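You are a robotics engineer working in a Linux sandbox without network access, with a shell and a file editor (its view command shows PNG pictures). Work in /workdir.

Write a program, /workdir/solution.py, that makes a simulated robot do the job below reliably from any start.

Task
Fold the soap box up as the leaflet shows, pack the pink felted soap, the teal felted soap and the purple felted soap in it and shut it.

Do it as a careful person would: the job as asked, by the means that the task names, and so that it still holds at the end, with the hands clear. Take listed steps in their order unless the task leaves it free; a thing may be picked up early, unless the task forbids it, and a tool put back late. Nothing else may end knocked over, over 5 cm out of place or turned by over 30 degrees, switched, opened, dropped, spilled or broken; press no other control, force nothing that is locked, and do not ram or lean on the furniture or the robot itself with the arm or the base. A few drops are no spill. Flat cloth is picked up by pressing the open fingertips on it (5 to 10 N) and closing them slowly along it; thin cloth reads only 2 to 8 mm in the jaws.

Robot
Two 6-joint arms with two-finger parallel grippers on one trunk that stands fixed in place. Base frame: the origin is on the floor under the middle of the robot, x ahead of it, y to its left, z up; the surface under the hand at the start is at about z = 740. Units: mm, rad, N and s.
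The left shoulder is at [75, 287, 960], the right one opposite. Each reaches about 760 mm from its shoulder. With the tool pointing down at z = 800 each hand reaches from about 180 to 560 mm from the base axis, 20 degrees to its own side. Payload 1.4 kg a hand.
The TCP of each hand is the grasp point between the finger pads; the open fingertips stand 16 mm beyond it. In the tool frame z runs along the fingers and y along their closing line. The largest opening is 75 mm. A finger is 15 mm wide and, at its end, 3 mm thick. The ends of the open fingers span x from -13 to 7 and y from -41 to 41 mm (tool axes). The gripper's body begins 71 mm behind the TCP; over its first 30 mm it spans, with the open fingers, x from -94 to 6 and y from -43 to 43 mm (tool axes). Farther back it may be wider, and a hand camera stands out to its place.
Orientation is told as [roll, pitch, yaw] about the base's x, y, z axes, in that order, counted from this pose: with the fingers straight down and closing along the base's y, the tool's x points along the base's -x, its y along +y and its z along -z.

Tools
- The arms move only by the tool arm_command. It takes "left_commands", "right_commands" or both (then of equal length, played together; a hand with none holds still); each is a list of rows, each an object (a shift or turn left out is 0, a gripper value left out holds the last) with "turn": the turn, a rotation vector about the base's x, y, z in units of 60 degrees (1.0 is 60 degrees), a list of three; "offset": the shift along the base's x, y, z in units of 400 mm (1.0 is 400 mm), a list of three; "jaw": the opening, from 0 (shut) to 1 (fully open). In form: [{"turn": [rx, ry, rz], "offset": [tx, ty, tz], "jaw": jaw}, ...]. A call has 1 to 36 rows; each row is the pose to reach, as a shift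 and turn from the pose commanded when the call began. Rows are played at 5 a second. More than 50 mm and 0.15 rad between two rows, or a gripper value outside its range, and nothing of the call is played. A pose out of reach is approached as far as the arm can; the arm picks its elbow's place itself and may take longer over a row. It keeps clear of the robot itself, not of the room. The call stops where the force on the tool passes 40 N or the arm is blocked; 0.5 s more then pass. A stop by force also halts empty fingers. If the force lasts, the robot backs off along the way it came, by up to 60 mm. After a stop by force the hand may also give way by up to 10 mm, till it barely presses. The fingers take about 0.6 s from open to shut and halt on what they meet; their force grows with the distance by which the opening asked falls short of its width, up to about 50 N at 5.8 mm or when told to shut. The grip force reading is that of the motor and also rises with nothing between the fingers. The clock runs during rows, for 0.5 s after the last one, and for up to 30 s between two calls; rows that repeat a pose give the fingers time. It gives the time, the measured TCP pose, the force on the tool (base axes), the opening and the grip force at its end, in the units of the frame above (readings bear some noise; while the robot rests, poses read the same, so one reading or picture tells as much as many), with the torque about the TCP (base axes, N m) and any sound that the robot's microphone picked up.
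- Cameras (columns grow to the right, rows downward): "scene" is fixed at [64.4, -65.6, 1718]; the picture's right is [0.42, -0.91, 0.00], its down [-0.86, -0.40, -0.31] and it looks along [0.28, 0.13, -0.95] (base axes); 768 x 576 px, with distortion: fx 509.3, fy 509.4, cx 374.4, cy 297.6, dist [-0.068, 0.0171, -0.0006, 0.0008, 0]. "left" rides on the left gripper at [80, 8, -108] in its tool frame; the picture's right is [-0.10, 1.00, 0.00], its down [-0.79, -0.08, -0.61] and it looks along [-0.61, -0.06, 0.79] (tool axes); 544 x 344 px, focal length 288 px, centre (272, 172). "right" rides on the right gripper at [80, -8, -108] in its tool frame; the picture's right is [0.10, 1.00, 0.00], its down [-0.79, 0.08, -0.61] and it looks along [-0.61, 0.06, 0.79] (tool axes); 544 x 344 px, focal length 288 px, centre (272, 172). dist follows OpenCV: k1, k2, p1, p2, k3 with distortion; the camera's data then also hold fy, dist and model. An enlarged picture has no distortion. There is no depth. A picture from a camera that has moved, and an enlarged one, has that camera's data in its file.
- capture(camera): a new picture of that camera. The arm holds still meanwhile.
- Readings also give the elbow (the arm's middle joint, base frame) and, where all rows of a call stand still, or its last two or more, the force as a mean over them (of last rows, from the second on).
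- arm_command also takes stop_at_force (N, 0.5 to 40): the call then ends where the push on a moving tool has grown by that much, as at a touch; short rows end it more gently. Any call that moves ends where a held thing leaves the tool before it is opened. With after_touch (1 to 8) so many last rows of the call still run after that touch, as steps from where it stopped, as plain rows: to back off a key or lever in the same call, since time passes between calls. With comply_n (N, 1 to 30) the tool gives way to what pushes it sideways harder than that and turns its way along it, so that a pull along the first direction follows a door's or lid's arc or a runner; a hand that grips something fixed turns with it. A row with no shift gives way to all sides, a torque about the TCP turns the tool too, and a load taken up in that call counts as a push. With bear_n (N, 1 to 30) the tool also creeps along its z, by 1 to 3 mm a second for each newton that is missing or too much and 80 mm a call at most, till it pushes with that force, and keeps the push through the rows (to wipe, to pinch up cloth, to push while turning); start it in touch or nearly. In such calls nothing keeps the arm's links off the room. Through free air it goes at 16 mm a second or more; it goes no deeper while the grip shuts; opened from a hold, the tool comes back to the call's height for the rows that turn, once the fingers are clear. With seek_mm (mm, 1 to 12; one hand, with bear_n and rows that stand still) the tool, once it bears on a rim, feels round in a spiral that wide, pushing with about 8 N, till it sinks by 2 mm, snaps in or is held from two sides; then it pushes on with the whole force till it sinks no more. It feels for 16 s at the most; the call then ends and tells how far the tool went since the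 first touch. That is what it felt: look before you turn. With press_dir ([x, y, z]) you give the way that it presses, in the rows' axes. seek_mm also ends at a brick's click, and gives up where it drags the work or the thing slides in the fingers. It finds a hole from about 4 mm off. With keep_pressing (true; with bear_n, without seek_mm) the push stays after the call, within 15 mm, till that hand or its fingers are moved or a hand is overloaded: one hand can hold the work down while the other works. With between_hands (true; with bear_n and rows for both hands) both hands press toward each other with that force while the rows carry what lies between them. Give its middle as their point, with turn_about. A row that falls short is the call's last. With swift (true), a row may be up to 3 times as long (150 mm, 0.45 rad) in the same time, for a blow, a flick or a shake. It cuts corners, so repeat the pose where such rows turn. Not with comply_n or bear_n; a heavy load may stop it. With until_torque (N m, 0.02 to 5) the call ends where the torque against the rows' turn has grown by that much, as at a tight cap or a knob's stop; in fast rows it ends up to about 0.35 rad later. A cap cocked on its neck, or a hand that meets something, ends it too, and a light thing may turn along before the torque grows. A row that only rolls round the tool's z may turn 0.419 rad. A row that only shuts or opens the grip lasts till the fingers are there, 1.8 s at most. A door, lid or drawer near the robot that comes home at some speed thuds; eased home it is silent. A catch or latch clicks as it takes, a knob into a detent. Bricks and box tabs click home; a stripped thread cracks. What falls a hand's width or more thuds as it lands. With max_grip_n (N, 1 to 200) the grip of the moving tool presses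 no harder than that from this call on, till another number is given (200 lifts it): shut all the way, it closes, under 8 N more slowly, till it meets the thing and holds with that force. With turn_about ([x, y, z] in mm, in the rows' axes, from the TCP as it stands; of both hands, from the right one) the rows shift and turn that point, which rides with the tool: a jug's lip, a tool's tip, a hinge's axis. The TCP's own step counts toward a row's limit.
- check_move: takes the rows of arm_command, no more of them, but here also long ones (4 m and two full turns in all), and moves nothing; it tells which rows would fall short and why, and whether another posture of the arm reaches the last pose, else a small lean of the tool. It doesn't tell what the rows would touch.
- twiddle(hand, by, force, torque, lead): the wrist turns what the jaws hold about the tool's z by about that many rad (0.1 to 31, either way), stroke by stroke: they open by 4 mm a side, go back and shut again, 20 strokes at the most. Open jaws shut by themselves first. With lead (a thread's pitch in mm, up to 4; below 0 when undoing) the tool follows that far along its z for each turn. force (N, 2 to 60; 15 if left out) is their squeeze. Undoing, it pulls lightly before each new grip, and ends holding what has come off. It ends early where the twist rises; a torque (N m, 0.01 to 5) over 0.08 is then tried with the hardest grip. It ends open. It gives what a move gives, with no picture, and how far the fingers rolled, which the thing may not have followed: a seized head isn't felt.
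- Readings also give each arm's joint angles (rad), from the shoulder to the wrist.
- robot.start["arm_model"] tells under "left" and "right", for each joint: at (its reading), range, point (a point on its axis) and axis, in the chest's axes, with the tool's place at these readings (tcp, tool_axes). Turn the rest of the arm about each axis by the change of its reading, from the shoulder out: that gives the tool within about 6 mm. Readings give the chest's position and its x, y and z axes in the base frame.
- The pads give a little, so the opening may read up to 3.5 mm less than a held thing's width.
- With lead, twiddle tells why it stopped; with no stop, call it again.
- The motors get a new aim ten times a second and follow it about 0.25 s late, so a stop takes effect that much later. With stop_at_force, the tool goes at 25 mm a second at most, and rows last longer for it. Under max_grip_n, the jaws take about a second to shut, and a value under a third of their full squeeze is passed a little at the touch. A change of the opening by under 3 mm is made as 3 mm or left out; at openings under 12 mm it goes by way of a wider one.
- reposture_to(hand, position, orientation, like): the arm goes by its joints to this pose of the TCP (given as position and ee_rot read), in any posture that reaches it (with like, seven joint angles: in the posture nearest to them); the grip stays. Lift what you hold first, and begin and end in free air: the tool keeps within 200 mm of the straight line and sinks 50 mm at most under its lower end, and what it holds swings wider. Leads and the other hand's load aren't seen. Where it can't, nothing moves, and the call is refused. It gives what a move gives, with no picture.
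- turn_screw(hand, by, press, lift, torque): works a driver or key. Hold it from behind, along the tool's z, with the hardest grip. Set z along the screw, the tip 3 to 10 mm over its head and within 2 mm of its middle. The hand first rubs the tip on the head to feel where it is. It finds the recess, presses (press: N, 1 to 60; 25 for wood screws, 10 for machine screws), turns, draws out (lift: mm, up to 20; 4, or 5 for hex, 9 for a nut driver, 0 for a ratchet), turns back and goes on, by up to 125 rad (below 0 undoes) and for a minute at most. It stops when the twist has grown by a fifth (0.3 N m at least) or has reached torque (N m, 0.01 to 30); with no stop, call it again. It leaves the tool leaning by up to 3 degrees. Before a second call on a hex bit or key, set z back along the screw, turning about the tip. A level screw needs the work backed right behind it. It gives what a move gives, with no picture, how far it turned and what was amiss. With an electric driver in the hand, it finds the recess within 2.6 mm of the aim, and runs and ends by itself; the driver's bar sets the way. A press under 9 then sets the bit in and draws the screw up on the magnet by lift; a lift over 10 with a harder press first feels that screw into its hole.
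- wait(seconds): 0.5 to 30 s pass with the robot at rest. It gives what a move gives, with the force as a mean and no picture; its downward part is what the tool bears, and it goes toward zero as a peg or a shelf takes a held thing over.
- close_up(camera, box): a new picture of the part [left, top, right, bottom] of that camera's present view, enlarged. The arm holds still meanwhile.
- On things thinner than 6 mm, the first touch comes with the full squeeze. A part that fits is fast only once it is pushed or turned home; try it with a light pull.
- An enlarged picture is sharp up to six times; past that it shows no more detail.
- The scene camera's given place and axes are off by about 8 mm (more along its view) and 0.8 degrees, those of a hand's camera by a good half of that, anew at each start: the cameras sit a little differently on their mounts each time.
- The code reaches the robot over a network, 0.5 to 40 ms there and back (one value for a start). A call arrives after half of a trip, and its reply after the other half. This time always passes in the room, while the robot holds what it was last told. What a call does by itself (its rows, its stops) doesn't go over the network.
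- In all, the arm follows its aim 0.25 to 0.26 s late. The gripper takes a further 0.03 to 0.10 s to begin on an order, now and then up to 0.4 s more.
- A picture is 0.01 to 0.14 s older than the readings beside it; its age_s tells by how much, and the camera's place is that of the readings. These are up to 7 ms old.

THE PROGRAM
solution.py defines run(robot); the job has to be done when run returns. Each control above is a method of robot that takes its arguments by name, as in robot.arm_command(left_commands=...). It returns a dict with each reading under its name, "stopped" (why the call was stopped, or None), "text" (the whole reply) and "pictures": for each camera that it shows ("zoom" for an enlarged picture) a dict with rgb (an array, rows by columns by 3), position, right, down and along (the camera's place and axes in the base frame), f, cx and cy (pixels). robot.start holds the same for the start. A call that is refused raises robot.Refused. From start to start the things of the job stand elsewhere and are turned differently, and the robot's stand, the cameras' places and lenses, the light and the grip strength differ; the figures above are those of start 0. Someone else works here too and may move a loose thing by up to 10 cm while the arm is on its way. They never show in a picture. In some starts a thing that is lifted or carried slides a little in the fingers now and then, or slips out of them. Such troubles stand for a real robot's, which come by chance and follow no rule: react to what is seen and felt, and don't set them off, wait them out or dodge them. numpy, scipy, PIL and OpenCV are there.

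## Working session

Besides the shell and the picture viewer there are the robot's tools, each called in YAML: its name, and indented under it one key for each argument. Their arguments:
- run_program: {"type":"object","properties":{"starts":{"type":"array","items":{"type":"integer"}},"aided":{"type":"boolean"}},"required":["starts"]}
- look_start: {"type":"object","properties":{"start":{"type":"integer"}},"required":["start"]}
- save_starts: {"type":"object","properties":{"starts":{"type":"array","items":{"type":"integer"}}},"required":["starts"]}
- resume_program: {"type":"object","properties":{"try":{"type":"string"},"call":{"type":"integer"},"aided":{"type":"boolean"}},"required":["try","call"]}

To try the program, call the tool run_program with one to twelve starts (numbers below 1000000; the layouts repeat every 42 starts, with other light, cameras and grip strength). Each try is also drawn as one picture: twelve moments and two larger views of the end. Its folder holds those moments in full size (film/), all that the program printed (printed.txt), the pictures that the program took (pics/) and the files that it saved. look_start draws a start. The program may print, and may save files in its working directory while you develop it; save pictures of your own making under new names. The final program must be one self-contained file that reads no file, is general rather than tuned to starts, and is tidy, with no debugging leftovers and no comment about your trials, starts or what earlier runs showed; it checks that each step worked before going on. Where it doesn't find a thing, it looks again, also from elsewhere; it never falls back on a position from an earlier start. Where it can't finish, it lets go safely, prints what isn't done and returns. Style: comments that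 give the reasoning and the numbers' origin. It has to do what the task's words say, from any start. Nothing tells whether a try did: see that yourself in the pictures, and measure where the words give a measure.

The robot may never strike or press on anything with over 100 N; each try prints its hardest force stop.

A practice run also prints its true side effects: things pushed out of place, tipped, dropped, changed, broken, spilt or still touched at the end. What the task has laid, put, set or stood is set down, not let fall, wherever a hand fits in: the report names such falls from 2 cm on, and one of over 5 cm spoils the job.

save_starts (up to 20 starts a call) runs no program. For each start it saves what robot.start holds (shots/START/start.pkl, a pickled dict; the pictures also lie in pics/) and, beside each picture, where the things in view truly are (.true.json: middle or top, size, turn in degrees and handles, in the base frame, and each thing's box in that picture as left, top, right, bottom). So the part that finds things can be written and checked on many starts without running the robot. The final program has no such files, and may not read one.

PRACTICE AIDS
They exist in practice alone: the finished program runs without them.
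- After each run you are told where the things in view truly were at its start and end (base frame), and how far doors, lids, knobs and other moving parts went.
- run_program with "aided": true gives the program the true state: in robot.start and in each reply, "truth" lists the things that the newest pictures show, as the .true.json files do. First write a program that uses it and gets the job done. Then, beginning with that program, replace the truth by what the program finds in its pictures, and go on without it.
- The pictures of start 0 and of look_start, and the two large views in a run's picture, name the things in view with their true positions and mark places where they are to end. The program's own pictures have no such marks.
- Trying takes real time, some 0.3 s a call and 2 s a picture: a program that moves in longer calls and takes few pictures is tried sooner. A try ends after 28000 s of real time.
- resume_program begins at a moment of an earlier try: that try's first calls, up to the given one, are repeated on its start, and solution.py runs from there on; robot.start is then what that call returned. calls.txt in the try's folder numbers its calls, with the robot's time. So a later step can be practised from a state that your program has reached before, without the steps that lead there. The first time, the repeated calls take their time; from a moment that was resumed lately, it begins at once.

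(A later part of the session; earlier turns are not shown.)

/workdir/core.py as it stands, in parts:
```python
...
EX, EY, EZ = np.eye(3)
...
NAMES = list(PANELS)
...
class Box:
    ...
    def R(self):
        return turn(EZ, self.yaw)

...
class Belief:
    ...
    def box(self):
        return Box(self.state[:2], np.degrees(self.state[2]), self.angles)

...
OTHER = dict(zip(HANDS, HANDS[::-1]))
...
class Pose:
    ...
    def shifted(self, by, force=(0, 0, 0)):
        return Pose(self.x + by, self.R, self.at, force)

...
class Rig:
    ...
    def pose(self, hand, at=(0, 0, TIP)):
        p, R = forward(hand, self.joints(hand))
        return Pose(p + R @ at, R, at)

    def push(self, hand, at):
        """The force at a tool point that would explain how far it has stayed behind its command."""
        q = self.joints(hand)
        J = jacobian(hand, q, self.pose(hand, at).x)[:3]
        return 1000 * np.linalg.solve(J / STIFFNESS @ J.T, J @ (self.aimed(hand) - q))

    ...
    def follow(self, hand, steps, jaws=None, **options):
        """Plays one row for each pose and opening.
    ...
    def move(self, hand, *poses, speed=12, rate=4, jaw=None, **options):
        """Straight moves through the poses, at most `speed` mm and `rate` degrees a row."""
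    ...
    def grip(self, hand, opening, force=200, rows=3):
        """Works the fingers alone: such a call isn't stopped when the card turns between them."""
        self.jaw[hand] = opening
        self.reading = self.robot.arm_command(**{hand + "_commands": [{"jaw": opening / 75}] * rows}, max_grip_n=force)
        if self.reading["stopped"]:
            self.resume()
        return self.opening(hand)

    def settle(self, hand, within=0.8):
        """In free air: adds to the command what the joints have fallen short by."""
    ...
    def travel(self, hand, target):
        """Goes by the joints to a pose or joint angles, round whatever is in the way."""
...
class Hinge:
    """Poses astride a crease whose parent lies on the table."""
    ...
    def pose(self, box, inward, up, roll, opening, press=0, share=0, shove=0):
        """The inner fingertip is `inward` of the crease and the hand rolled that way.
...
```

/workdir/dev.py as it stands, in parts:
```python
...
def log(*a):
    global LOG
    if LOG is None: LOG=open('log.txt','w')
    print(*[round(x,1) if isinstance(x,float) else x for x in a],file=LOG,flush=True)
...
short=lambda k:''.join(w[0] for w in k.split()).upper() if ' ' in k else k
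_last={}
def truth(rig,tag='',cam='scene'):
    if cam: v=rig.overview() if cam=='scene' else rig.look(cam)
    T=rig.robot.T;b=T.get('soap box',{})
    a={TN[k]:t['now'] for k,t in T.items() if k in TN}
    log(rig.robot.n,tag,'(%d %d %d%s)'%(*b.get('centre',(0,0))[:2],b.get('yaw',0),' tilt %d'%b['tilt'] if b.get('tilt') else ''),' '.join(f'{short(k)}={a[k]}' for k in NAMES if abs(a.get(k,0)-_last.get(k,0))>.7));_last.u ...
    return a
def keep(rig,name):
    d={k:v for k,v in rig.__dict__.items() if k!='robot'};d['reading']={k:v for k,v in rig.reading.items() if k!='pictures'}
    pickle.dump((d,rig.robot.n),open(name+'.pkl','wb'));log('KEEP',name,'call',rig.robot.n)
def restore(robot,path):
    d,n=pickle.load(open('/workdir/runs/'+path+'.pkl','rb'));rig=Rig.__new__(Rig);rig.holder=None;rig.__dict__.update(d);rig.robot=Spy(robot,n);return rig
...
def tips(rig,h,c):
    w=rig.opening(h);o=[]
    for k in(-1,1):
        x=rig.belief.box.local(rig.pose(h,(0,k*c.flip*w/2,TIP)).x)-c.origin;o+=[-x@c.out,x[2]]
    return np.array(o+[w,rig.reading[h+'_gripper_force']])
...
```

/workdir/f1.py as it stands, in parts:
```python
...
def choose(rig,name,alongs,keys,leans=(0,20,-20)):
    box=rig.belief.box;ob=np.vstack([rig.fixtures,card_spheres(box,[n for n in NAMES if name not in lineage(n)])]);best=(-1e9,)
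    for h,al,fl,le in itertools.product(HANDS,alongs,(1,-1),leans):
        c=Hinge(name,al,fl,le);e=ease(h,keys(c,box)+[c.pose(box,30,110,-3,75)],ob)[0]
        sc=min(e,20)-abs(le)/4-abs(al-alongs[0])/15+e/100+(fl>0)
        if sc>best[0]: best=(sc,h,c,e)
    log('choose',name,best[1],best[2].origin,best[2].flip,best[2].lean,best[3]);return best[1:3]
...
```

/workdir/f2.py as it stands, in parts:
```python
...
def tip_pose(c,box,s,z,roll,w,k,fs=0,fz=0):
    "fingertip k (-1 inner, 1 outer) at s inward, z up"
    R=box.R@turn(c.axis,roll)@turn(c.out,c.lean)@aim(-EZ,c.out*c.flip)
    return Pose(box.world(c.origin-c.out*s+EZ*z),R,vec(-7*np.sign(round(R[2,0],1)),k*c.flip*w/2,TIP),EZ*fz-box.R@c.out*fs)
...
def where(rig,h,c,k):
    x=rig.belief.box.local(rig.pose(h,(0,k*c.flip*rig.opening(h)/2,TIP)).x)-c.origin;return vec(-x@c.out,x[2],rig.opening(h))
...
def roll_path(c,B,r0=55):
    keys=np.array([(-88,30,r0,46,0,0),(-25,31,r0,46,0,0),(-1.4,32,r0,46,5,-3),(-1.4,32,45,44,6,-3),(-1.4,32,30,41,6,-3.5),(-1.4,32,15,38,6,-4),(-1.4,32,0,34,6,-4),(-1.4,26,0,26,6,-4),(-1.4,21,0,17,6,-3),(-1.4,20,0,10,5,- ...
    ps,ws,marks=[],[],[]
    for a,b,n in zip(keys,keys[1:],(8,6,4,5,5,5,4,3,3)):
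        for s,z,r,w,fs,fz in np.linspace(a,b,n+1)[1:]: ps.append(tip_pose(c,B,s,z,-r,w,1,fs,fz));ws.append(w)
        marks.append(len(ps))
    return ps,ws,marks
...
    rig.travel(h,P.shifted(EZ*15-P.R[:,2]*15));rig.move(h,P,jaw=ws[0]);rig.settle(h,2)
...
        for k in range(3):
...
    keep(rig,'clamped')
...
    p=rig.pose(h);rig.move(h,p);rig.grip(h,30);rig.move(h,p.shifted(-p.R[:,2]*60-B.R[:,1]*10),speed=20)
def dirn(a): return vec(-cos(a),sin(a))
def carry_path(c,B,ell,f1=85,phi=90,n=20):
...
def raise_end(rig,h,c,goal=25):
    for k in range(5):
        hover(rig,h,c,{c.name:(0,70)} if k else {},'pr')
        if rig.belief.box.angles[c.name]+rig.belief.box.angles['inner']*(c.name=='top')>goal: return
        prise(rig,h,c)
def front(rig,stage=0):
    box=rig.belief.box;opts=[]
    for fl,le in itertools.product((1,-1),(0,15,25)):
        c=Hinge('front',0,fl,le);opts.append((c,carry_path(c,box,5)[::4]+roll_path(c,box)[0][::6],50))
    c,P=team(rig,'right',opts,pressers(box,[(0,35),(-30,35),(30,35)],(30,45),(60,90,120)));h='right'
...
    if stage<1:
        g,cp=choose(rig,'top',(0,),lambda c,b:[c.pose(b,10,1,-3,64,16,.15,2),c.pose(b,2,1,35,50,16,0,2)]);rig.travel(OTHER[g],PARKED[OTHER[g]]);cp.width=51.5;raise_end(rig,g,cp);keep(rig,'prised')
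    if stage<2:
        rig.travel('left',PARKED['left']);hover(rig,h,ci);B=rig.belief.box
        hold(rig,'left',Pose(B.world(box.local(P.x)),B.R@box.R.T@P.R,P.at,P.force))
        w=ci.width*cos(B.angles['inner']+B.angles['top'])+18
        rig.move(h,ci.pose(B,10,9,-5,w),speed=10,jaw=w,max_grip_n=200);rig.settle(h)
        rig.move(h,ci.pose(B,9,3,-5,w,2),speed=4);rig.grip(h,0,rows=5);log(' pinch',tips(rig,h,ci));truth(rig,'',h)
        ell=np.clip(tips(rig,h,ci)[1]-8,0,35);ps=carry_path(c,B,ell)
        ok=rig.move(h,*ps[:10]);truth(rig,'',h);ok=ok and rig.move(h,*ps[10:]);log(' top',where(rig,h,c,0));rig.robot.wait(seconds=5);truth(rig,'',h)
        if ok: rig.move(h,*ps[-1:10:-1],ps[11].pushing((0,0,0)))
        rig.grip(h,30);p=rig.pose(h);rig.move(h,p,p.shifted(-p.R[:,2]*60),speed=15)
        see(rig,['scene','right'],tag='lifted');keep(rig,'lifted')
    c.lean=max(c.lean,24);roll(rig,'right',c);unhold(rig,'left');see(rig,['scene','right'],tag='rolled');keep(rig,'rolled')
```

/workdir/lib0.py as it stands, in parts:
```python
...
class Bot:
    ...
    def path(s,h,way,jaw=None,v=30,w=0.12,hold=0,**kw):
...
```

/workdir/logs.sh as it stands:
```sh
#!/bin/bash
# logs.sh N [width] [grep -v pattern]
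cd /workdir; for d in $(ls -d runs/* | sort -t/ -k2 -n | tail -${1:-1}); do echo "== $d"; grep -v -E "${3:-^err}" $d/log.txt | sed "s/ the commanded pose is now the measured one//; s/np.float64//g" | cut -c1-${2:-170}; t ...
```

```bash
cd /workdir && ./logs.sh 1 170 'seen|pressed|rolled \[ |near \[|clamp'
```

```text
== runs/050_start25
choose near left [-86.5   0.    0. ] 1 0 33.0
22  [388.0, 188.0, 741.0] -5.0 0 
  TEXT 31 ['stopped in row 1 (left hand): the force on the tool passed its limit at 40 N (the readings are from after the stop);']
43 after [390.0, 188.0, 742.0] -5.0 0 near=1.0
choose near left [-86.5   0.    0. ] 1 0 33.0
60 after [393.0, 188.0, 741.0] -5.0 0 
choose near left [-86.5   0.    0. ] 1 0 33.0
79 after [394.0, 188.0, 742.0] -5.0 0 near=19.3
choose near left [-86.5   0.    0. ] 1 0 33.0
98 after [397.0, 187.0, 742.0] -5.0 0 near=31.4
choose near left [-86.5   0.    0. ] 1 0 30.8
 pinch [-2.5 12.4 -4.6 12.1  2.1 56.7]
 over [ 8.1 10.4  6.3 11.5  2.1 56.8]
115 after [396.0, 185.0, 742.0] -5.0 0 near=68.7
choose near left [-86.5   0.    0. ] 1 0 43.8
 X 47.9
 closed [31.6  5.5  6.8 23.  30.4  0. ]
125  [404.0, 185.0, 741.0] -5.0 0 near=112.9
 flat [33.3  3.5  3.4 11.5 30.9  0. ]
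128  [404.0, 185.0, 741.0] -5.0 0 near=98.4
137 after [408.0, 183.0, 742.0] -5.0 0 near=68.6
choose near left [-86.5   0.    0. ] 1 0 43.8
 X 47.9
 closed [42.2  5.4 16.2 22.3 31.   0.1]
147  [408.0, 183.0, 741.0] -5.0 0 near=134.4
 flat [39.5  3.5  8.9 11.1 31.6  3.8]
150  [408.0, 183.0, 741.0] -5.0 0 near=135.5 NFE=-2.9 NBE=-2.9
159 after [409.0, 183.0, 742.0] -5.0 0 near=80.2 NFE=-1.3 NBE=-1.3
choose near left [-86.5   0.    0. ] 1 0 43.8
 X 55.0
 closed [45.4  5.3 16.2 25.  35.2  0. ]
169  [411.0, 183.0, 741.0] -5.0 0 near=128.8 NFE=-1.3 NBE=-1.3
 flat [47.   4.  11.7 13.  36.4  3.3]
172  [411.0, 183.0, 741.0] -5.0 0 near=135.0 NFE=-1.5 NBE=-1.5
181 after [413.0, 182.0, 742.0] -4.0 0 near=80.2 NFE=-1.3 NBE=-1.4
choose near left [-86.5   0.    0. ] 1 0 43.8
 X 55.0
 closed [47.7  5.1 17.6 25.  36.1  0. ]
191  [413.0, 182.0, 741.0] -4.0 0 near=133.7 NFE=-1.3 NBE=-1.4
 flat [47.4  4.1 11.2 13.4 37.4  4.1]
194  [413.0, 182.0, 741.0] -4.0 0 near=136.3 NFE=-4.0 NBE=-4.0
203 after [414.0, 181.0, 742.0] -4.0 0 near=81.0 NFE=-1.3 NBE=-1.3
choose near left [-86.5   0.    0. ] 1 0 43.8
 X 55.0
 rolled [53.   4.7 -9.4 43.7 73.6  0. ]
 closed [50.   5.4 19.4 25.4 36.6  0. ]
213  [415.0, 181.0, 741.0] -4.0 0 near=135.5 NFE=-2.3 NBE=-2.3
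 flat [47.4  4.  11.1 13.1 37.4  3.5]
216  [415.0, 181.0, 741.0] -4.0 0 near=137.2 NFE=-6.4 NBE=-6.4
225 after [416.0, 181.0, 742.0] -4.0 0 near=81.3 NFE=-1.3 NBE=-1.3
KEEP near call 225
choose far left [86.5  0.   0. ] 1 0 22.2
229  [416.0, 181.0, 742.0] -4.0 0 near=81.3 NFE=-1.3 NBE=-1.3
248 after [415.0, 181.0, 742.0] -4.0 0 far=19.3 near=81.1 NFE=-1.2 NBE=-1.3
choose far left [86.5  0.   0. ] 1 0 23.3
267 after [413.0, 181.0, 742.0] -4.0 0 far=31.4 near=81.0 NFE=-1.2 NBE=-1.3
choose far left [86.5  0.   0. ] 1 0 26.2
 pinch [ -8.   22.5 -10.1  22.2   2.1  56.3]
 over [10.5 19.6  8.7 20.7  2.1 56.8]
284 after [411.0, 183.0, 742.0] -5.0 0 far=69.3 near=80.8 NFE=-1.2 NBE=-1.2
choose far left [86.5  0.   0. ] 1 0 29.6
 X 48.4
 closed [44.3  5.6 17.5 22.7 31.8  0. ]
293  [405.0, 183.0, 741.0] -5.0 0 far=125.8 near=80.8 NFE=-1.1 NBE=-1.2
 flat [42.5  5.1 10.9 12.5 32.5  3.9]
296  [405.0, 183.0, 741.0] -5.0 0 far=132.9 near=80.8 NFE=-1.1 NBE=-1.2
305 after [402.0, 184.0, 742.0] -6.0 0 far=78.7 near=80.8 NFE=-1.1 NBE=-1.2
choose far left [86.5  0.   0. ] 1 0 37.6
 X 55.0
 rolled [54.3  4.8 -8.7 43.8 74.1  0. ]
 closed [50.7  5.4 20.2 24.8 36.1  0.1]
315  [401.0, 184.0, 741.0] -6.0 0 far=134.7 FFE=-1.0 FBE=-1.0 near=80.7 NFE=-1.1 NBE=-1.2
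 flat [45.3  4.8  9.7 14.2 36.8  3.2]
318  [401.0, 184.0, 741.0] -5.0 0 far=136.7 FFE=-5.7 FBE=-5.7 near=80.7 NFE=-1.1 NBE=-1.2
327 after [397.0, 184.0, 742.0] -6.0 0 far=80.9 FFE=-1.3 FBE=-1.3 near=80.7 NFE=-1.1 NBE=-1.2
choose far left [86.5  0.   0. ] 1 0 42.6
 X 55.0
 rolled [53.2  4.8 -9.5 44.2 74.1  0.1]
 closed [51.4  5.3 21.2 24.8 35.9  0.1]
336  [395.0, 184.0, 741.0] -6.0 0 far=135.3 FFE=-1.9 FBE=-1.8 near=80.7 NFE=-1.1 NBE=-1.2
 flat [45.2  5.1 10.  14.4 36.4  2.5]
339  [395.0, 184.0, 741.0] -6.0 0 far=137.0 FFE=-6.2 FBE=-6.2 near=80.7 NFE=-1.1 NBE=-1.2
348 after [390.0, 184.0, 742.0] -7.0 0 far=81.2 FFE=-1.3 FBE=-1.3 near=80.7 NFE=-1.1 NBE=-1.2
choose far left [86.5  0.   0. ] 1 0 43.8
 X 55.0
 rolled [56.3  4.4 -6.9 43.  74.   0. ]
 closed [52.5  4.8 22.1 24.  35.9  0.2]
358  [388.0, 184.0, 741.0] -7.0 0 far=135.8 FFE=-2.8 FBE=-2.8 near=80.7 NFE=-1.1 NBE=-1.2
 flat [45.2  4.9 10.  13.9 36.4  3.2]
361  [388.0, 184.0, 741.0] -7.0 0 far=137.1 FFE=-6.5 FBE=-6.5 near=80.7 NFE=-1.1 NBE=-1.2
370 after [383.0, 184.0, 742.0] -7.0 0 far=81.5 FFE=-1.3 FBE=-1.3 near=80.7 NFE=-1.1 NBE=-1.2
choose far left [86.5  0.   0. ] 1 0 43.8
 X 55.0
 rolled [53.8  4.9 -9.  44.2 74.1  0. ]
 closed [51.1  4.7 20.9 23.8 35.7  0.1]
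380  [383.0, 184.0, 741.0] -7.0 0 far=135.3 FFE=-2.0 FBE=-2.0 near=80.7 NFE=-1.1 NBE=-1.2
 flat [45.   4.2  9.8 13.2 36.3  3.2]
383  [382.0, 184.0, 741.0] -7.0 0 far=136.8 FFE=-6.0 FBE=-5.9 near=80.7 NFE=-1.1 NBE=-1.2
392 after [378.0, 184.0, 742.0] -8.0 0 far=81.5 FFE=-1.3 FBE=-1.3 near=80.7 NFE=-1.1 NBE=-1.2
choose far left [86.5  0.   0. ] 1 0 43.8
 X 55.0
 rolled [54.2  4.6 -8.6 43.4 73.8  0. ]
 closed [51.3  4.7 20.9 24.2 36.1  0. ]
402  [377.0, 185.0, 741.0] -8.0 0 far=135.6 FFE=-2.3 FBE=-2.3 near=80.7 NFE=-1.1 NBE=-1.2
 flat [45.4  4.6  9.8 14.  36.8  3. ]
405  [377.0, 185.0, 741.0] -8.0 0 far=137.2 FFE=-6.8 FBE=-6.7 near=80.7 NFE=-1.1 NBE=-1.2
414 after [372.0, 185.0, 742.0] -8.0 0 far=81.6 FFE=-1.2 FBE=-1.3 near=80.7 NFE=-1.1 NBE=-1.2
choose far left [86.5  0.   0. ] 1 0 43.8
 X 55.0
 rolled [54.7  4.7 -7.7 43.8 73.6  0. ]
 closed [51.2  5.  20.9 24.4 35.9  1.5]
424  [372.0, 185.0, 741.0] -8.0 0 far=136.6 FFE=-4.2 FBE=-4.1 near=80.7 NFE=-1.1 NBE=-1.2
 flat [43.8  4.9  8.9 14.2 36.1  4. ]
427  [372.0, 185.0, 741.0] -8.0 0 far=137.8 FFE=-7.8 FBE=-7.8 near=80.7 NFE=-1.1 NBE=-1.2
436 after [366.0, 185.0, 742.0] -9.0 0 far=82.0 FFE=-1.3 FBE=-1.3 near=80.7 NFE=-1.1 NBE=-1.2
KEEP far call 436
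choose near front ear left 1 10 16.7 False -18.1 103.9
441  [366.0, 185.0, 742.0] -9.0 0 far=82.0 FFE=-1.3 FBE=-1.3 near=80.7 NFE=-1.1 NBE=-1.2
  swept 103.9 [-10.9 -11.5   4.3] [-2.4  2.9  0.8] 58.4 58.0
451  [410.0, 151.0, 742.0] -26.0 0 front=-1.0 far=81.6 FFE=-1.2 FBE=-1.3 near=118.4 NFE=3.7 NBE=-1.4
  swept 45.5 [-16.5  -2.4   4. ] [-0.2  3.6 -0.8] 32.3 32.5
457 after [413.0, 150.0, 742.0] -24.0 0 far=81.6 FFE=-1.2 FBE=-1.3 near=81.4 NFE=3.1 NBE=-1.4
choose near front ear right 1 15 16.2 False -13.9 108.1
462  [413.0, 150.0, 742.0] -24.0 0 far=81.6 FFE=-1.2 FBE=-1.3 near=81.4 NFE=3.1 NBE=-1.4
  swept 108.1 [-18.5  -9.2   4. ] [-1.5  3.8  1.9] 58.4 57.8
472  [413.0, 150.0, 742.0] -25.0 0 far=81.6 FFE=-1.2 FBE=-1.3 near=109.4 NBE=-1.3
  swept 48.1 [-24.4  -4.4   4. ] [-0.5  5.3  0. ] 32.8 33.1
478 after [415.0, 149.0, 742.0] -24.0 0 far=81.5 FFE=-1.2 FBE=-1.3 near=81.4 NBE=-1.3
choose near front ear right 1 25 14.1 False -16.3 105.7
483  [415.0, 149.0, 742.0] -24.0 0 far=81.5 FFE=-1.2 FBE=-1.3 near=81.4 NBE=-1.3
  swept 105.7 [ 6.2 -0.2  5.3] [-0.4 -1.1 -0.1] 58.4 58.5
493  [413.0, 149.0, 742.0] -24.0 0 far=81.5 FFE=-1.2 FBE=-1.3 near=81.2 NBE=-1.3
  swept 46.6 [1.4 4.7 4.8] [ 0.6 -0.1  0.1] 32.5 33.3
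499 after [413.0, 151.0, 742.0] -25.0 0 far=81.5 FFE=-1.2 FBE=-1.3 near=81.2 NBE=-1.3
choose near front ear right 1 25 20.4 False -16.3 105.7
504  [413.0, 151.0, 742.0] -25.0 0 far=81.5 FFE=-1.2 FBE=-1.3 near=81.2 NBE=-1.3
  swept 105.7 [6.5 3.1 5.4] [ 0.4 -1.2 -0. ] 58.4 57.8
514  [411.0, 152.0, 742.0] -25.0 0 far=81.5 FFE=-1.2 FBE=-1.3 near=80.3 NBE=-1.3
  swept 46.6 [2.2 7.4 3.8] [ 1.  -0.7 -0.1] 32.5 30.9
520 after [410.0, 154.0, 742.0] -25.0 0 far=81.5 FFE=-1.2 FBE=-1.3 near=80.3 NBE=-1.3
choose near front ear left 1 20 20.5 False -16.4 105.6
525  [410.0, 154.0, 742.0] -25.0 0 far=81.5 FFE=-1.2 FBE=-1.3 near=80.3 NBE=-1.3
  swept 105.6 [-32.  -14.3   5.5] [-0.8  6.9  2.6] 58.4 58.3
535  [413.0, 152.0, 745.0] -25.0 2 front=-9.1 top=3.0 inner=4.1 back=2.0 far=81.5 FFE=-1.2 FBE=-1.2 near=118.0 NFE=18.8 NBE=-1.8
  swept 46.5 [-35.2 -10.9   5.1] [ 1.1  8.6 -2. ] 32.5 31.2
541 after [418.0, 152.0, 742.0] -25.0 0 far=81.5 FFE=-1.2 FBE=-1.2 near=81.4 NFE=8.4 NBE=-1.4
KEEP near_front_ear call 541
choose far front ear right -1 25 20.4 False -18.2 103.8
546  [418.0, 152.0, 742.0] -25.0 0 far=81.5 FFE=-1.2 FBE=-1.2 near=81.4 NFE=8.4 NBE=-1.4
  swept 103.8 [ 18.2 -11.1   4.8] [-2.5 -0.1 -5.2] 58.4 57.9
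556  [402.0, 157.0, 745.0] -20.0 2 front=-9.8 top=4.6 inner=3.0 back=2.2 far=106.7 FFE=33.1 FBE=-1.2 near=81.2 NFE=8.3 NBE=-1.4
  swept 45.4 [22.7 -3.   4.6] [-1.8 -4.2 -1.2] 32.3 30.9
562 after [400.0, 160.0, 742.0] -19.0 0 far=82.1 FFE=16.8 FBE=-1.2 near=81.1 NFE=8.3 NBE=-1.4
choose far front ear left 1 15 15.7 True -0.2 121.8
567  [400.0, 160.0, 742.0] -19.0 0 far=82.1 FFE=16.8 FBE=-1.2 near=81.1 NFE=8.3 NBE=-1.4
  swept 121.8 [-7.2 -0.7  5.8] [ 0.9  1.8 -0.5] 58.4 57.9
577  [401.0, 160.0, 742.0] -19.0 0 far=75.2 FFE=112.6 FBE=-1.2 near=81.1 NFE=8.3 NBE=-1.4
  swept 56.7 [ 3.3 -1.2  5. ] [-0.  -0.9 -0.3] 34.7 34.5
583 after [402.0, 161.0, 742.0] -19.0 0 far=75.5 FFE=65.7 FBE=-1.2 near=81.1 NFE=8.3 NBE=-1.4
choose far front ear right -1 25 13.8 False 48.7 145
588  [402.0, 161.0, 742.0] -19.0 0 far=75.5 FFE=65.7 FBE=-1.2 near=81.1 NFE=8.3 NBE=-1.4
  swept 145 [-3.   3.2  6.6] [ 1.3  0.5 -0.2] 47.9 47.9
598  [414.0, 161.0, 741.0] -16.0 0 far=79.3 FFE=123.1 FBE=-1.2 near=81.1 NFE=8.3 NBE=-1.4
  swept 71.3 [-4.7 -0.3  5.9] [-0.8 -0.1 -0.1] 46.0 46.0
604 after [415.0, 161.0, 742.0] -16.0 0 far=78.9 FFE=70.0 FBE=-1.2 near=81.1 NFE=8.2 NBE=-1.4
choose far front ear right -1 25 14.7 False 53.0 153
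609  [415.0, 161.0, 742.0] -16.0 0 far=78.9 FFE=70.0 FBE=-1.2 near=81.1 NFE=8.2 NBE=-1.4
  swept 153 [-2.2  4.9  6.9] [ 1.3  0.2 -0.5] 49.4 49.0
619  [416.0, 161.0, 741.0] -16.0 0 far=76.4 FFE=143.9 FBE=-1.2 near=81.1 NFE=8.2 NBE=-1.4
  swept 76.4 [5.3 0.2 5.8] [-0.2 -0.8 -0.1] 46.7 46.0
625 after [417.0, 160.0, 742.0] -15.0 0 far=76.2 FFE=85.5 FBE=-1.2 near=81.0 NFE=8.2 NBE=-1.4
KEEP far_front_ear call 625
choose near back ear left -1 25 20.2 False -18.4 103.6
630  [417.0, 160.0, 742.0] -15.0 0 far=76.2 FFE=85.5 FBE=-1.2 near=81.0 NFE=8.2 NBE=-1.4
  swept 103.6 [-15.3   4.5   4.5] [1.3 2.7 1. ] 53.2 52.9
640  [479.0, 187.0, 742.0] 9.0 0 far=76.2 FFE=85.5 FBE=-1.2 near=105.5 NFE=7.6 NBE=5.0
  swept 45.3 [-23.   -3.2   3.5] [1.  5.4 1.2] 26.6 25.9
646 after [482.0, 187.0, 742.0] 10.0 0 far=76.2 FFE=85.3 FBE=-1.2 near=81.4 NFE=5.2 NBE=4.9
choose near back ear left -1 25 19.6 False -12.1 109.9
651  [482.0, 187.0, 742.0] 10.0 0 far=76.2 FFE=85.3 FBE=-1.2 near=81.4 NFE=5.2 NBE=4.9
  swept 109.9 [11.2  4.6  4.7] [ 0.2 -2.7 -0.4] 53.2 53.4
661  [481.0, 187.0, 742.0] 10.0 0 far=76.2 FFE=85.3 FBE=-1.2 near=81.3 NFE=5.2 NBE=4.9
  swept 49.2 [ 2.9 -1.3  3.5] [-0.7 -0.2  0.4] 27.4 26.2
667 after [480.0, 186.0, 742.0] 10.0 0 far=76.2 FFE=85.2 FBE=-1.2 near=81.2 NFE=5.2 NBE=4.9
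choose near back ear left -1 25 11.3 False -12.1 109.9
672  [480.0, 186.0, 742.0] 10.0 0 far=76.2 FFE=85.2 FBE=-1.2 near=81.2 NFE=5.2 NBE=4.9
  swept 109.9 [10.8  2.6  4.8] [ 0.3 -2.7 -0.5] 53.2 53.2
682  [478.0, 186.0, 742.0] 10.0 0 far=76.2 FFE=85.2 FBE=-1.2 near=81.2 NFE=5.2 NBE=4.9
  swept 49.2 [ 2.3 -2.9  3.8] [-0.9 -0.   0.2] 27.4 26.1
688 after [477.0, 184.0, 742.0] 10.0 0 far=76.2 FFE=85.2 FBE=-1.2 near=81.2 NFE=5.2 NBE=4.9
choose near back ear left -1 20 15.8 False -12.1 109.9
693  [477.0, 184.0, 742.0] 10.0 0 far=76.2 FFE=85.2 FBE=-1.2 near=81.2 NFE=5.2 NBE=4.9
  swept 109.9 [8.2 2.  4.7] [-0.  -2.3 -0.2] 53.2 52.9
703  [476.0, 185.0, 742.0] 10.0 0 far=76.2 FFE=85.2 FBE=-1.2 near=81.2 NFE=5.2 NBE=4.8
  swept 49.2 [-1.  -3.8  3.6] [-0.5  0.9  0.4] 27.4 26.8
709 after [475.0, 183.0, 742.0] 10.0 0 far=76.2 FFE=85.2 FBE=-1.2 near=81.2 NFE=5.2 NBE=4.8
choose near back ear left -1 20 15.2 False -12.2 109.8
714  [475.0, 183.0, 742.0] 10.0 0 far=76.2 FFE=85.2 FBE=-1.2 near=81.2 NFE=5.2 NBE=4.8
  swept 109.8 [9.4 2.  4.2] [ 0.1 -2.3 -0.6] 53.2 52.9
724  [473.0, 183.0, 742.0] 10.0 0 far=76.2 FFE=85.2 FBE=-1.2 near=81.2 NFE=5.2 NBE=4.8
  swept 49.2 [ 0.8 -2.9  3. ] [-0.5  0.5  0.3] 27.4 26.2
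730 after [472.0, 182.0, 742.0] 10.0 0 far=76.2 FFE=85.2 FBE=-1.2 near=81.1 NFE=5.2 NBE=4.8
KEEP near_back_ear call 730
choose far back ear left -1 15 -1000 True -18.2 103.8
    ~~~~~~~~~~^^^^^^^^^^^^^^^^^^^^^^^^
  File "/workdir/core.py", line 783, in travel
    raise GiveUp("a pose is out of reach")
core.GiveUp: a pose is out of reach
```

```bash
cd /workdir && python3 - <<'E'
s=open('f2.py').read()
s=s.replace("ci=Hinge('inner',0,c.flip,c.lean)","ci=Hinge('top',0,c.flip,c.lean);ci.width=51.5")
s=s.replace("choose(rig,'inner',(0,)","choose(rig,'top',(0,)").replace("raise_end(rig,g,cp)","cp.width=51.5;raise_end(rig,g,cp)")
s=s.replace("if rig.belief.box.angles[c.name]+rig.belief.box.angles['top']*(c.name=='inner')>goal","if rig.belief.box.angles[c.name]+rig.belief.box.angles['inner']*(c.name=='top')>goal")
s=s.replace("ell=np.clip(tips(rig,h,ci)[1]-6,0,35)","ell=np.clip(tips(rig,h,ci)[1]-8,0,35)")
a=s.index('def roll(rig');b=s.index('def dirn')
s=s[:a]+'''def roll(rig,h,c,FM=19):
    B=rig.belief.box;ps,ws,marks=roll_path(c,B);P=ps[0];g=OTHER[h];H=rig.goal[g]
    def rehold():
        if rig.holder is None: rig.move(g,H);rig.holder=g
    rig.travel(h,P.shifted(EZ*15-P.R[:,2]*15));rig.move(h,P,jaw=ws[0]);rig.settle(h,2)
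    ok=rig.follow(h,ps[:marks[1]],ws[:marks[1]]);fz=-3;truth(rig,'',h)
    for z,r,w in ((30,45,45),(30,30,42),(30,15,39),(29,5,35),(25,0,28),(21,0,20),(20,0,13),(20,0,10)):
        for k in range(3):
            rehold();P=tip_pose(c,B,-1.4,z,-r,w,1,6 if w>15 else 3,fz);ok=rig.move(h,P,jaw=w,rate=3,speed=6)
            f=rig.push(h,P.at)@B.R;o=where(rig,h,c,1);fz=np.clip(f[2],-FM,-3) if ok else fz
            if ok and (o[1]<z+7 or P.force[2]<=-FM): break
        log(' roll',z,r,w,o,f,rig.reading[h+'_gripper_force']);truth(rig,'',h)
    keep(rig,'clamped')
    rig.grip(h,7,rows=5);log(' shut',where(rig,h,c,1),rig.reading[h+'_gripper_force']);truth(rig,'',h)
    p=rig.pose(h);rig.move(h,p);rig.grip(h,30);rig.move(h,p.shifted(-p.R[:,2]*60-B.R[:,1]*10),speed=20)
'''+s[b:]
s=s.replace("roll(rig,'right',c);unhold","c.lean=max(c.lean,24);roll(rig,'right',c);unhold")
open('f2.py','w').write(s)
s=open('dev.py').read()
s=s.replace("""' '.join(f'{short(k)}={a[k]}' for k in NAMES if abs(a.get(k,0))>.9))""","""' '.join(f'{short(k)}={a[k]}' for k in NAMES if abs(a.get(k,0)-_last.get(k,0))>.7));_last.update({k:v for k,v in a.items() if abs(v-_last.get(k,0))>.7})""")
s=s.replace("def truth(rig","_last={}\ndef truth(rig")
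s=s.replace("log(rig.robot.n,tag,b.get('centre'),b.get('yaw'),b.get('tilt'),","log(rig.robot.n,tag,'(%d %d %d%s)'%(*b.get('centre',(0,0))[:2],b.get('yaw',0),' tilt %d'%b['tilt'] if b.get('tilt') else ''),")
open('dev.py','w').write(s)
E
cat > solution.py <<'E'
import sys;sys.path.insert(0,'/workdir')
from f2 import *
def run(robot):
    rig=restore(robot,'042_start25/near_back_ear');front(rig)
E
```

```text
(no output)
```

resume_program:
  try: "042_start25"
  call: 261
  aided: true

```text
start 25: the program ran to its end; ended at 609 s after 118 calls; force stops 0; side effects: soap box inner is still touched; picture: runs/051_start25/film.png
truly, at the start (base frame, mm): soap box middle [388.0, 188.0, 741.0], turned -5.0 degrees; pink felted soap middle [485.0, -131.0, 755.0], turned -97.0 degrees; soap box inside top [388.0, 190.0, 743.0], turned -5.0 degrees; teal felted soap middle [569.0, -140.0, 755.0], turned -97.0 degrees; purple felted soap middle [654.0, -150.0, 755.0], turned -97.0 degrees; soap box left front ear middle [268.0, 87.0, 741.0], turned to -0.0 degrees (shut 90.0, open 0.0); soap box left side middle [278.0, 199.0, 741.0], turned to 0.0 degrees (shut 90.0, open 0.0); soap box front wall middle [377.0, 79.0, 741.0], turned to -0.0 degrees (shut 90.0, open 0.0); soap box wall top middle [375.0, 52.0, 741.0], turned to -0.0 degrees (shut 90.0, open 0.0); soap box inner wall middle [372.0, 26.0, 741.0], turned to 0.0 degrees (shut 90.0, open 0.0); soap box left back ear middle [289.0, 308.0, 741.0], turned to 0.0 degrees (shut 90.0, open 0.0); soap box right front ear middle [487.0, 66.0, 741.0], turned to -0.0 degrees (shut 90.0, open 0.0); soap box back wall middle [398.0, 298.0, 741.0], turned to -0.0 degrees (shut 90.0, open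 0.0); soap box right side middle [497.0, 178.0, 741.0], turned to 0.0 degrees (shut 90.0, open 0.0); soap box right back ear middle [508.0, 287.0, 741.0], turned to 0.0 degrees (shut 90.0, open 0.0); soap box left lid wing middle [309.0, 415.0, 741.0], turned to 0.0 degrees (shut 90.0, open 0.0)
truly, at the end (base frame, mm): soap box middle [380.0, 195.0, 741.0], turned -7.0 degrees; pink felted soap middle [485.0, -131.0, 755.0], turned -97.0 degrees; soap box inside top [381.0, 197.0, 743.0], turned -7.0 degrees; teal felted soap middle [569.0, -140.0, 755.0], turned -97.0 degrees; purple felted soap middle [654.0, -150.0, 755.0], turned -97.0 degrees; soap box inner wall middle [369.0, 109.0, 793.0], turned to 77.6 degrees (shut 90.0, open 0.0); soap box wall top middle [366.0, 86.0, 786.0], turned to 32.1 degrees (shut 90.0, open 0.0); soap box left front ear middle [310.0, 118.0, 767.0], turned to 85.1 degrees (shut 90.0, open 0.0); soap box front wall middle [368.0, 98.0, 762.0], turned to 59.6 degrees (shut 90.0, open 0.0); soap box back wall middle [394.0, 305.0, 742.0], turned to 0.1 degrees (shut 90.0, open 0.0); soap box right front ear middle [429.0, 103.0, 768.0], turned to 84.7 degrees (shut 90.0, open 0.0); soap box right back ear middle [484.0, 293.0, 765.0], turned to -3.4 degrees (shut 90.0, open 0.0); soap box right side middle [468.0, 184.0, 765.0], turned to 84.6 degrees (shut 90.0, open 0.0); soap box left back ear middle [329.0, 293.0, 767.0], turned to 74.4 degrees (shut 90.0, open 0.0); soap box left side middle [293.0, 207.0, 765.0], turned to 85.3 degrees (shut 90.0, open 0.0); soap box lid middle [408.0, 409.0, 742.0], turned to -0.1 degrees (shut 90.0, open 0.0)
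truly, parts that move: soap box left front ear turns from 90 (shut) to 0 (open) degrees: -0 at the start, -0 to 115.2 on the way, 85.1 at the end; soap box left side turns from 90 (shut) to 0 (open) degrees: 0 at the start, 0 to 87.8 on the way, 85.3 at the end; soap box front wall turns from 90 (shut) to 0 (open) degrees: -0 at the start, -0.3 to 94.1 on the way, 59.6 at the end; soap box wall top turns from 90 (shut) to 0 (open) degrees: -0 at the start, -0 to 58 on the way, 32.1 at the end; soap box inner wall turns from 90 (shut) to 0 (open) degrees: 0 at the start, -0.2 to 122.3 on the way, 77.6 at the end; soap box left back ear turns from 90 (shut) to 0 (open) degrees: 0 at the start, 0 to 74.8 on the way, 74.4 at the end; soap box right front ear turns from 90 (shut) to 0 (open) degrees: -0 at the start, -0 to 114.7 on the way, 84.7 at the end; soap box back wall turns from 90 (shut) to 0 (open) degrees: -0 at the start, -0 to 0.1 on the way, 0.1 at the end
```

```bash
cd /workdir && ./logs.sh 1 130 'seen|pressed|rolled \[ |near \[|clamp '
```

```text
== runs/051_start25
team 4 87 9.2 -1 15 [  0.  -86.5   0. ] [30.  35.   1.5] [ 0.2 -0.4 -0.9] [-1.   0.  -0.3]
choose top left [   0.  -133.5    0. ] -1 20 24.3
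265 pr (382 190 -7) far=75.7 FFE=72.2 FBE=-3.4 near=73.9 NFE=71.3 NBE=74.8
284 pr (382 190 -7) top=10.3
303 pr (380 192 -8) top=17.9 inner=1.3
322 pr (380 195 -8) front=0.9 top=24.2
KEEP prised call 322
326  (380 195 -8) 
 pinch [ -8.1  31.7 -10.   31.4   1.9  57. ]
337  (380 195 -7) front=-0.1 top=46.1 inner=34.7
339  (380 195 -7) front=42.3 top=30.1 inner=16.9
 top [-13.7  78.7   1.9]
342  (380 195 -7) front=72.9 top=15.2 inner=4.0 FFE=84.2 NFE=83.8
347 lifted (380 195 -7) front=39.8 top=25.2 inner=15.7 FFE=72.3 NFE=71.5
KEEP lifted call 347
351  (380 195 -7) front=90.9 top=31.5 inner=18.9 FFE=98.1 near=74.8 NFE=99.0
 roll 30 45 45 [ 1.5 34.2 45.8] [-0.   4.5 -2.1] 0.4
353  (380 195 -7) front=93.9 top=37.0 inner=23.2 FFE=106.0 near=76.2 NFE=106.0
 roll 30 30 42 [ 2.7 39.9 43.4] [  1.    6.9 -10.2] 2.8
357  (381 195 -7) top=43.0 inner=30.8 far=78.1 FFE=111.5 near=77.9 NFE=112.0
 roll 30 15 39 [ 1.4 45.1 40. ] [  1.3   7.9 -23.1] 0.0
361  (381 195 -7) front=92.8 top=49.8 inner=40.4 far=83.2 FFE=114.7 near=83.2 NFE=115.2
 roll 29 5 35 [ 2.2 51.5 36.6] [  1.6   7.8 -24.8] 10.6
363  (381 195 -7) front=92.1 top=46.8 inner=47.6 far=84.1 FFE=113.8 near=84.2 NFE=114.3
 roll 25 0 28 [ 1.4 52.3 33.1] [  1.8   7.7 -25.9] 26.9
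365  (381 195 -7) top=26.5 inner=75.8 far=84.9 FFE=110.0 near=85.0 NFE=110.5
 roll 21 0 20 [ 0.5 52.9 26.8] [  2.1   8.2 -27.1] 40.4
367  (381 195 -7) front=91.3 top=3.9 inner=102.9 FFE=104.8 NFE=105.2
 roll 20 0 13 [ 1.7  7.7 14.1] [ -0.3   1.6 -14.7] 11.0
369  (381 195 -7) front=90.5 top=49.4 inner=122.3 far=87.6 FFE=89.9 near=87.6 NFE=89.9
 roll 20 0 10 [ 1.1  6.6 11.8] [-0.4  1.4 -9.9] 21.3
371  (381 195 -7) top=52.6
KEEP clamped call 371
 shut [1.1 7.  8.5] 39.2
373  (381 195 -7) top=57.5
379 rolled (380 195 -7) front=59.6 top=32.1 inner=77.6 far=84.6 FFE=84.7 near=85.3 NFE=85.1
KEEP rolled call 379
```

```bash
cd /workdir; ls; wc -l src/*.py f1.py f2.py dev.py
```

```text
__pycache__
build.py
card.py
core.py
dev.py
e1.py
e10.py
e11.py
e12.py
e13.py
e14.py
e15.py
e16.py
e17.py
e18.py
e19.py
e2.py
e20.py
e21.py
e22.py
e3.py
e4.py
e5.py
e6.py
e7.py
e8.py
e9.py
f1.py
f2.py
fit0.py
fit1.py
fit2.py
k0.py
k1.py
k2.py
k3.py
k4.py
kin.py
last.sh
lay.py
lib0.py
lib1.py
logs.sh
mont.py
p1.py
pics
runs
shots
solution.py
src
start0
t1.py
t10.py
t11.py
t12.py
t13.py
t14.py
t2.py
t3.py
t4.py
t5.py
t6.py
t7.py
t8.py
t9.py
tmp
util.py
v1.py
  213 src/a_geom.py
  312 src/b_see.py
  294 src/c_move.py
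   74 src/d_fold.py
   85 f1.py
   96 f2.py
   90 dev.py
 1164 total
```

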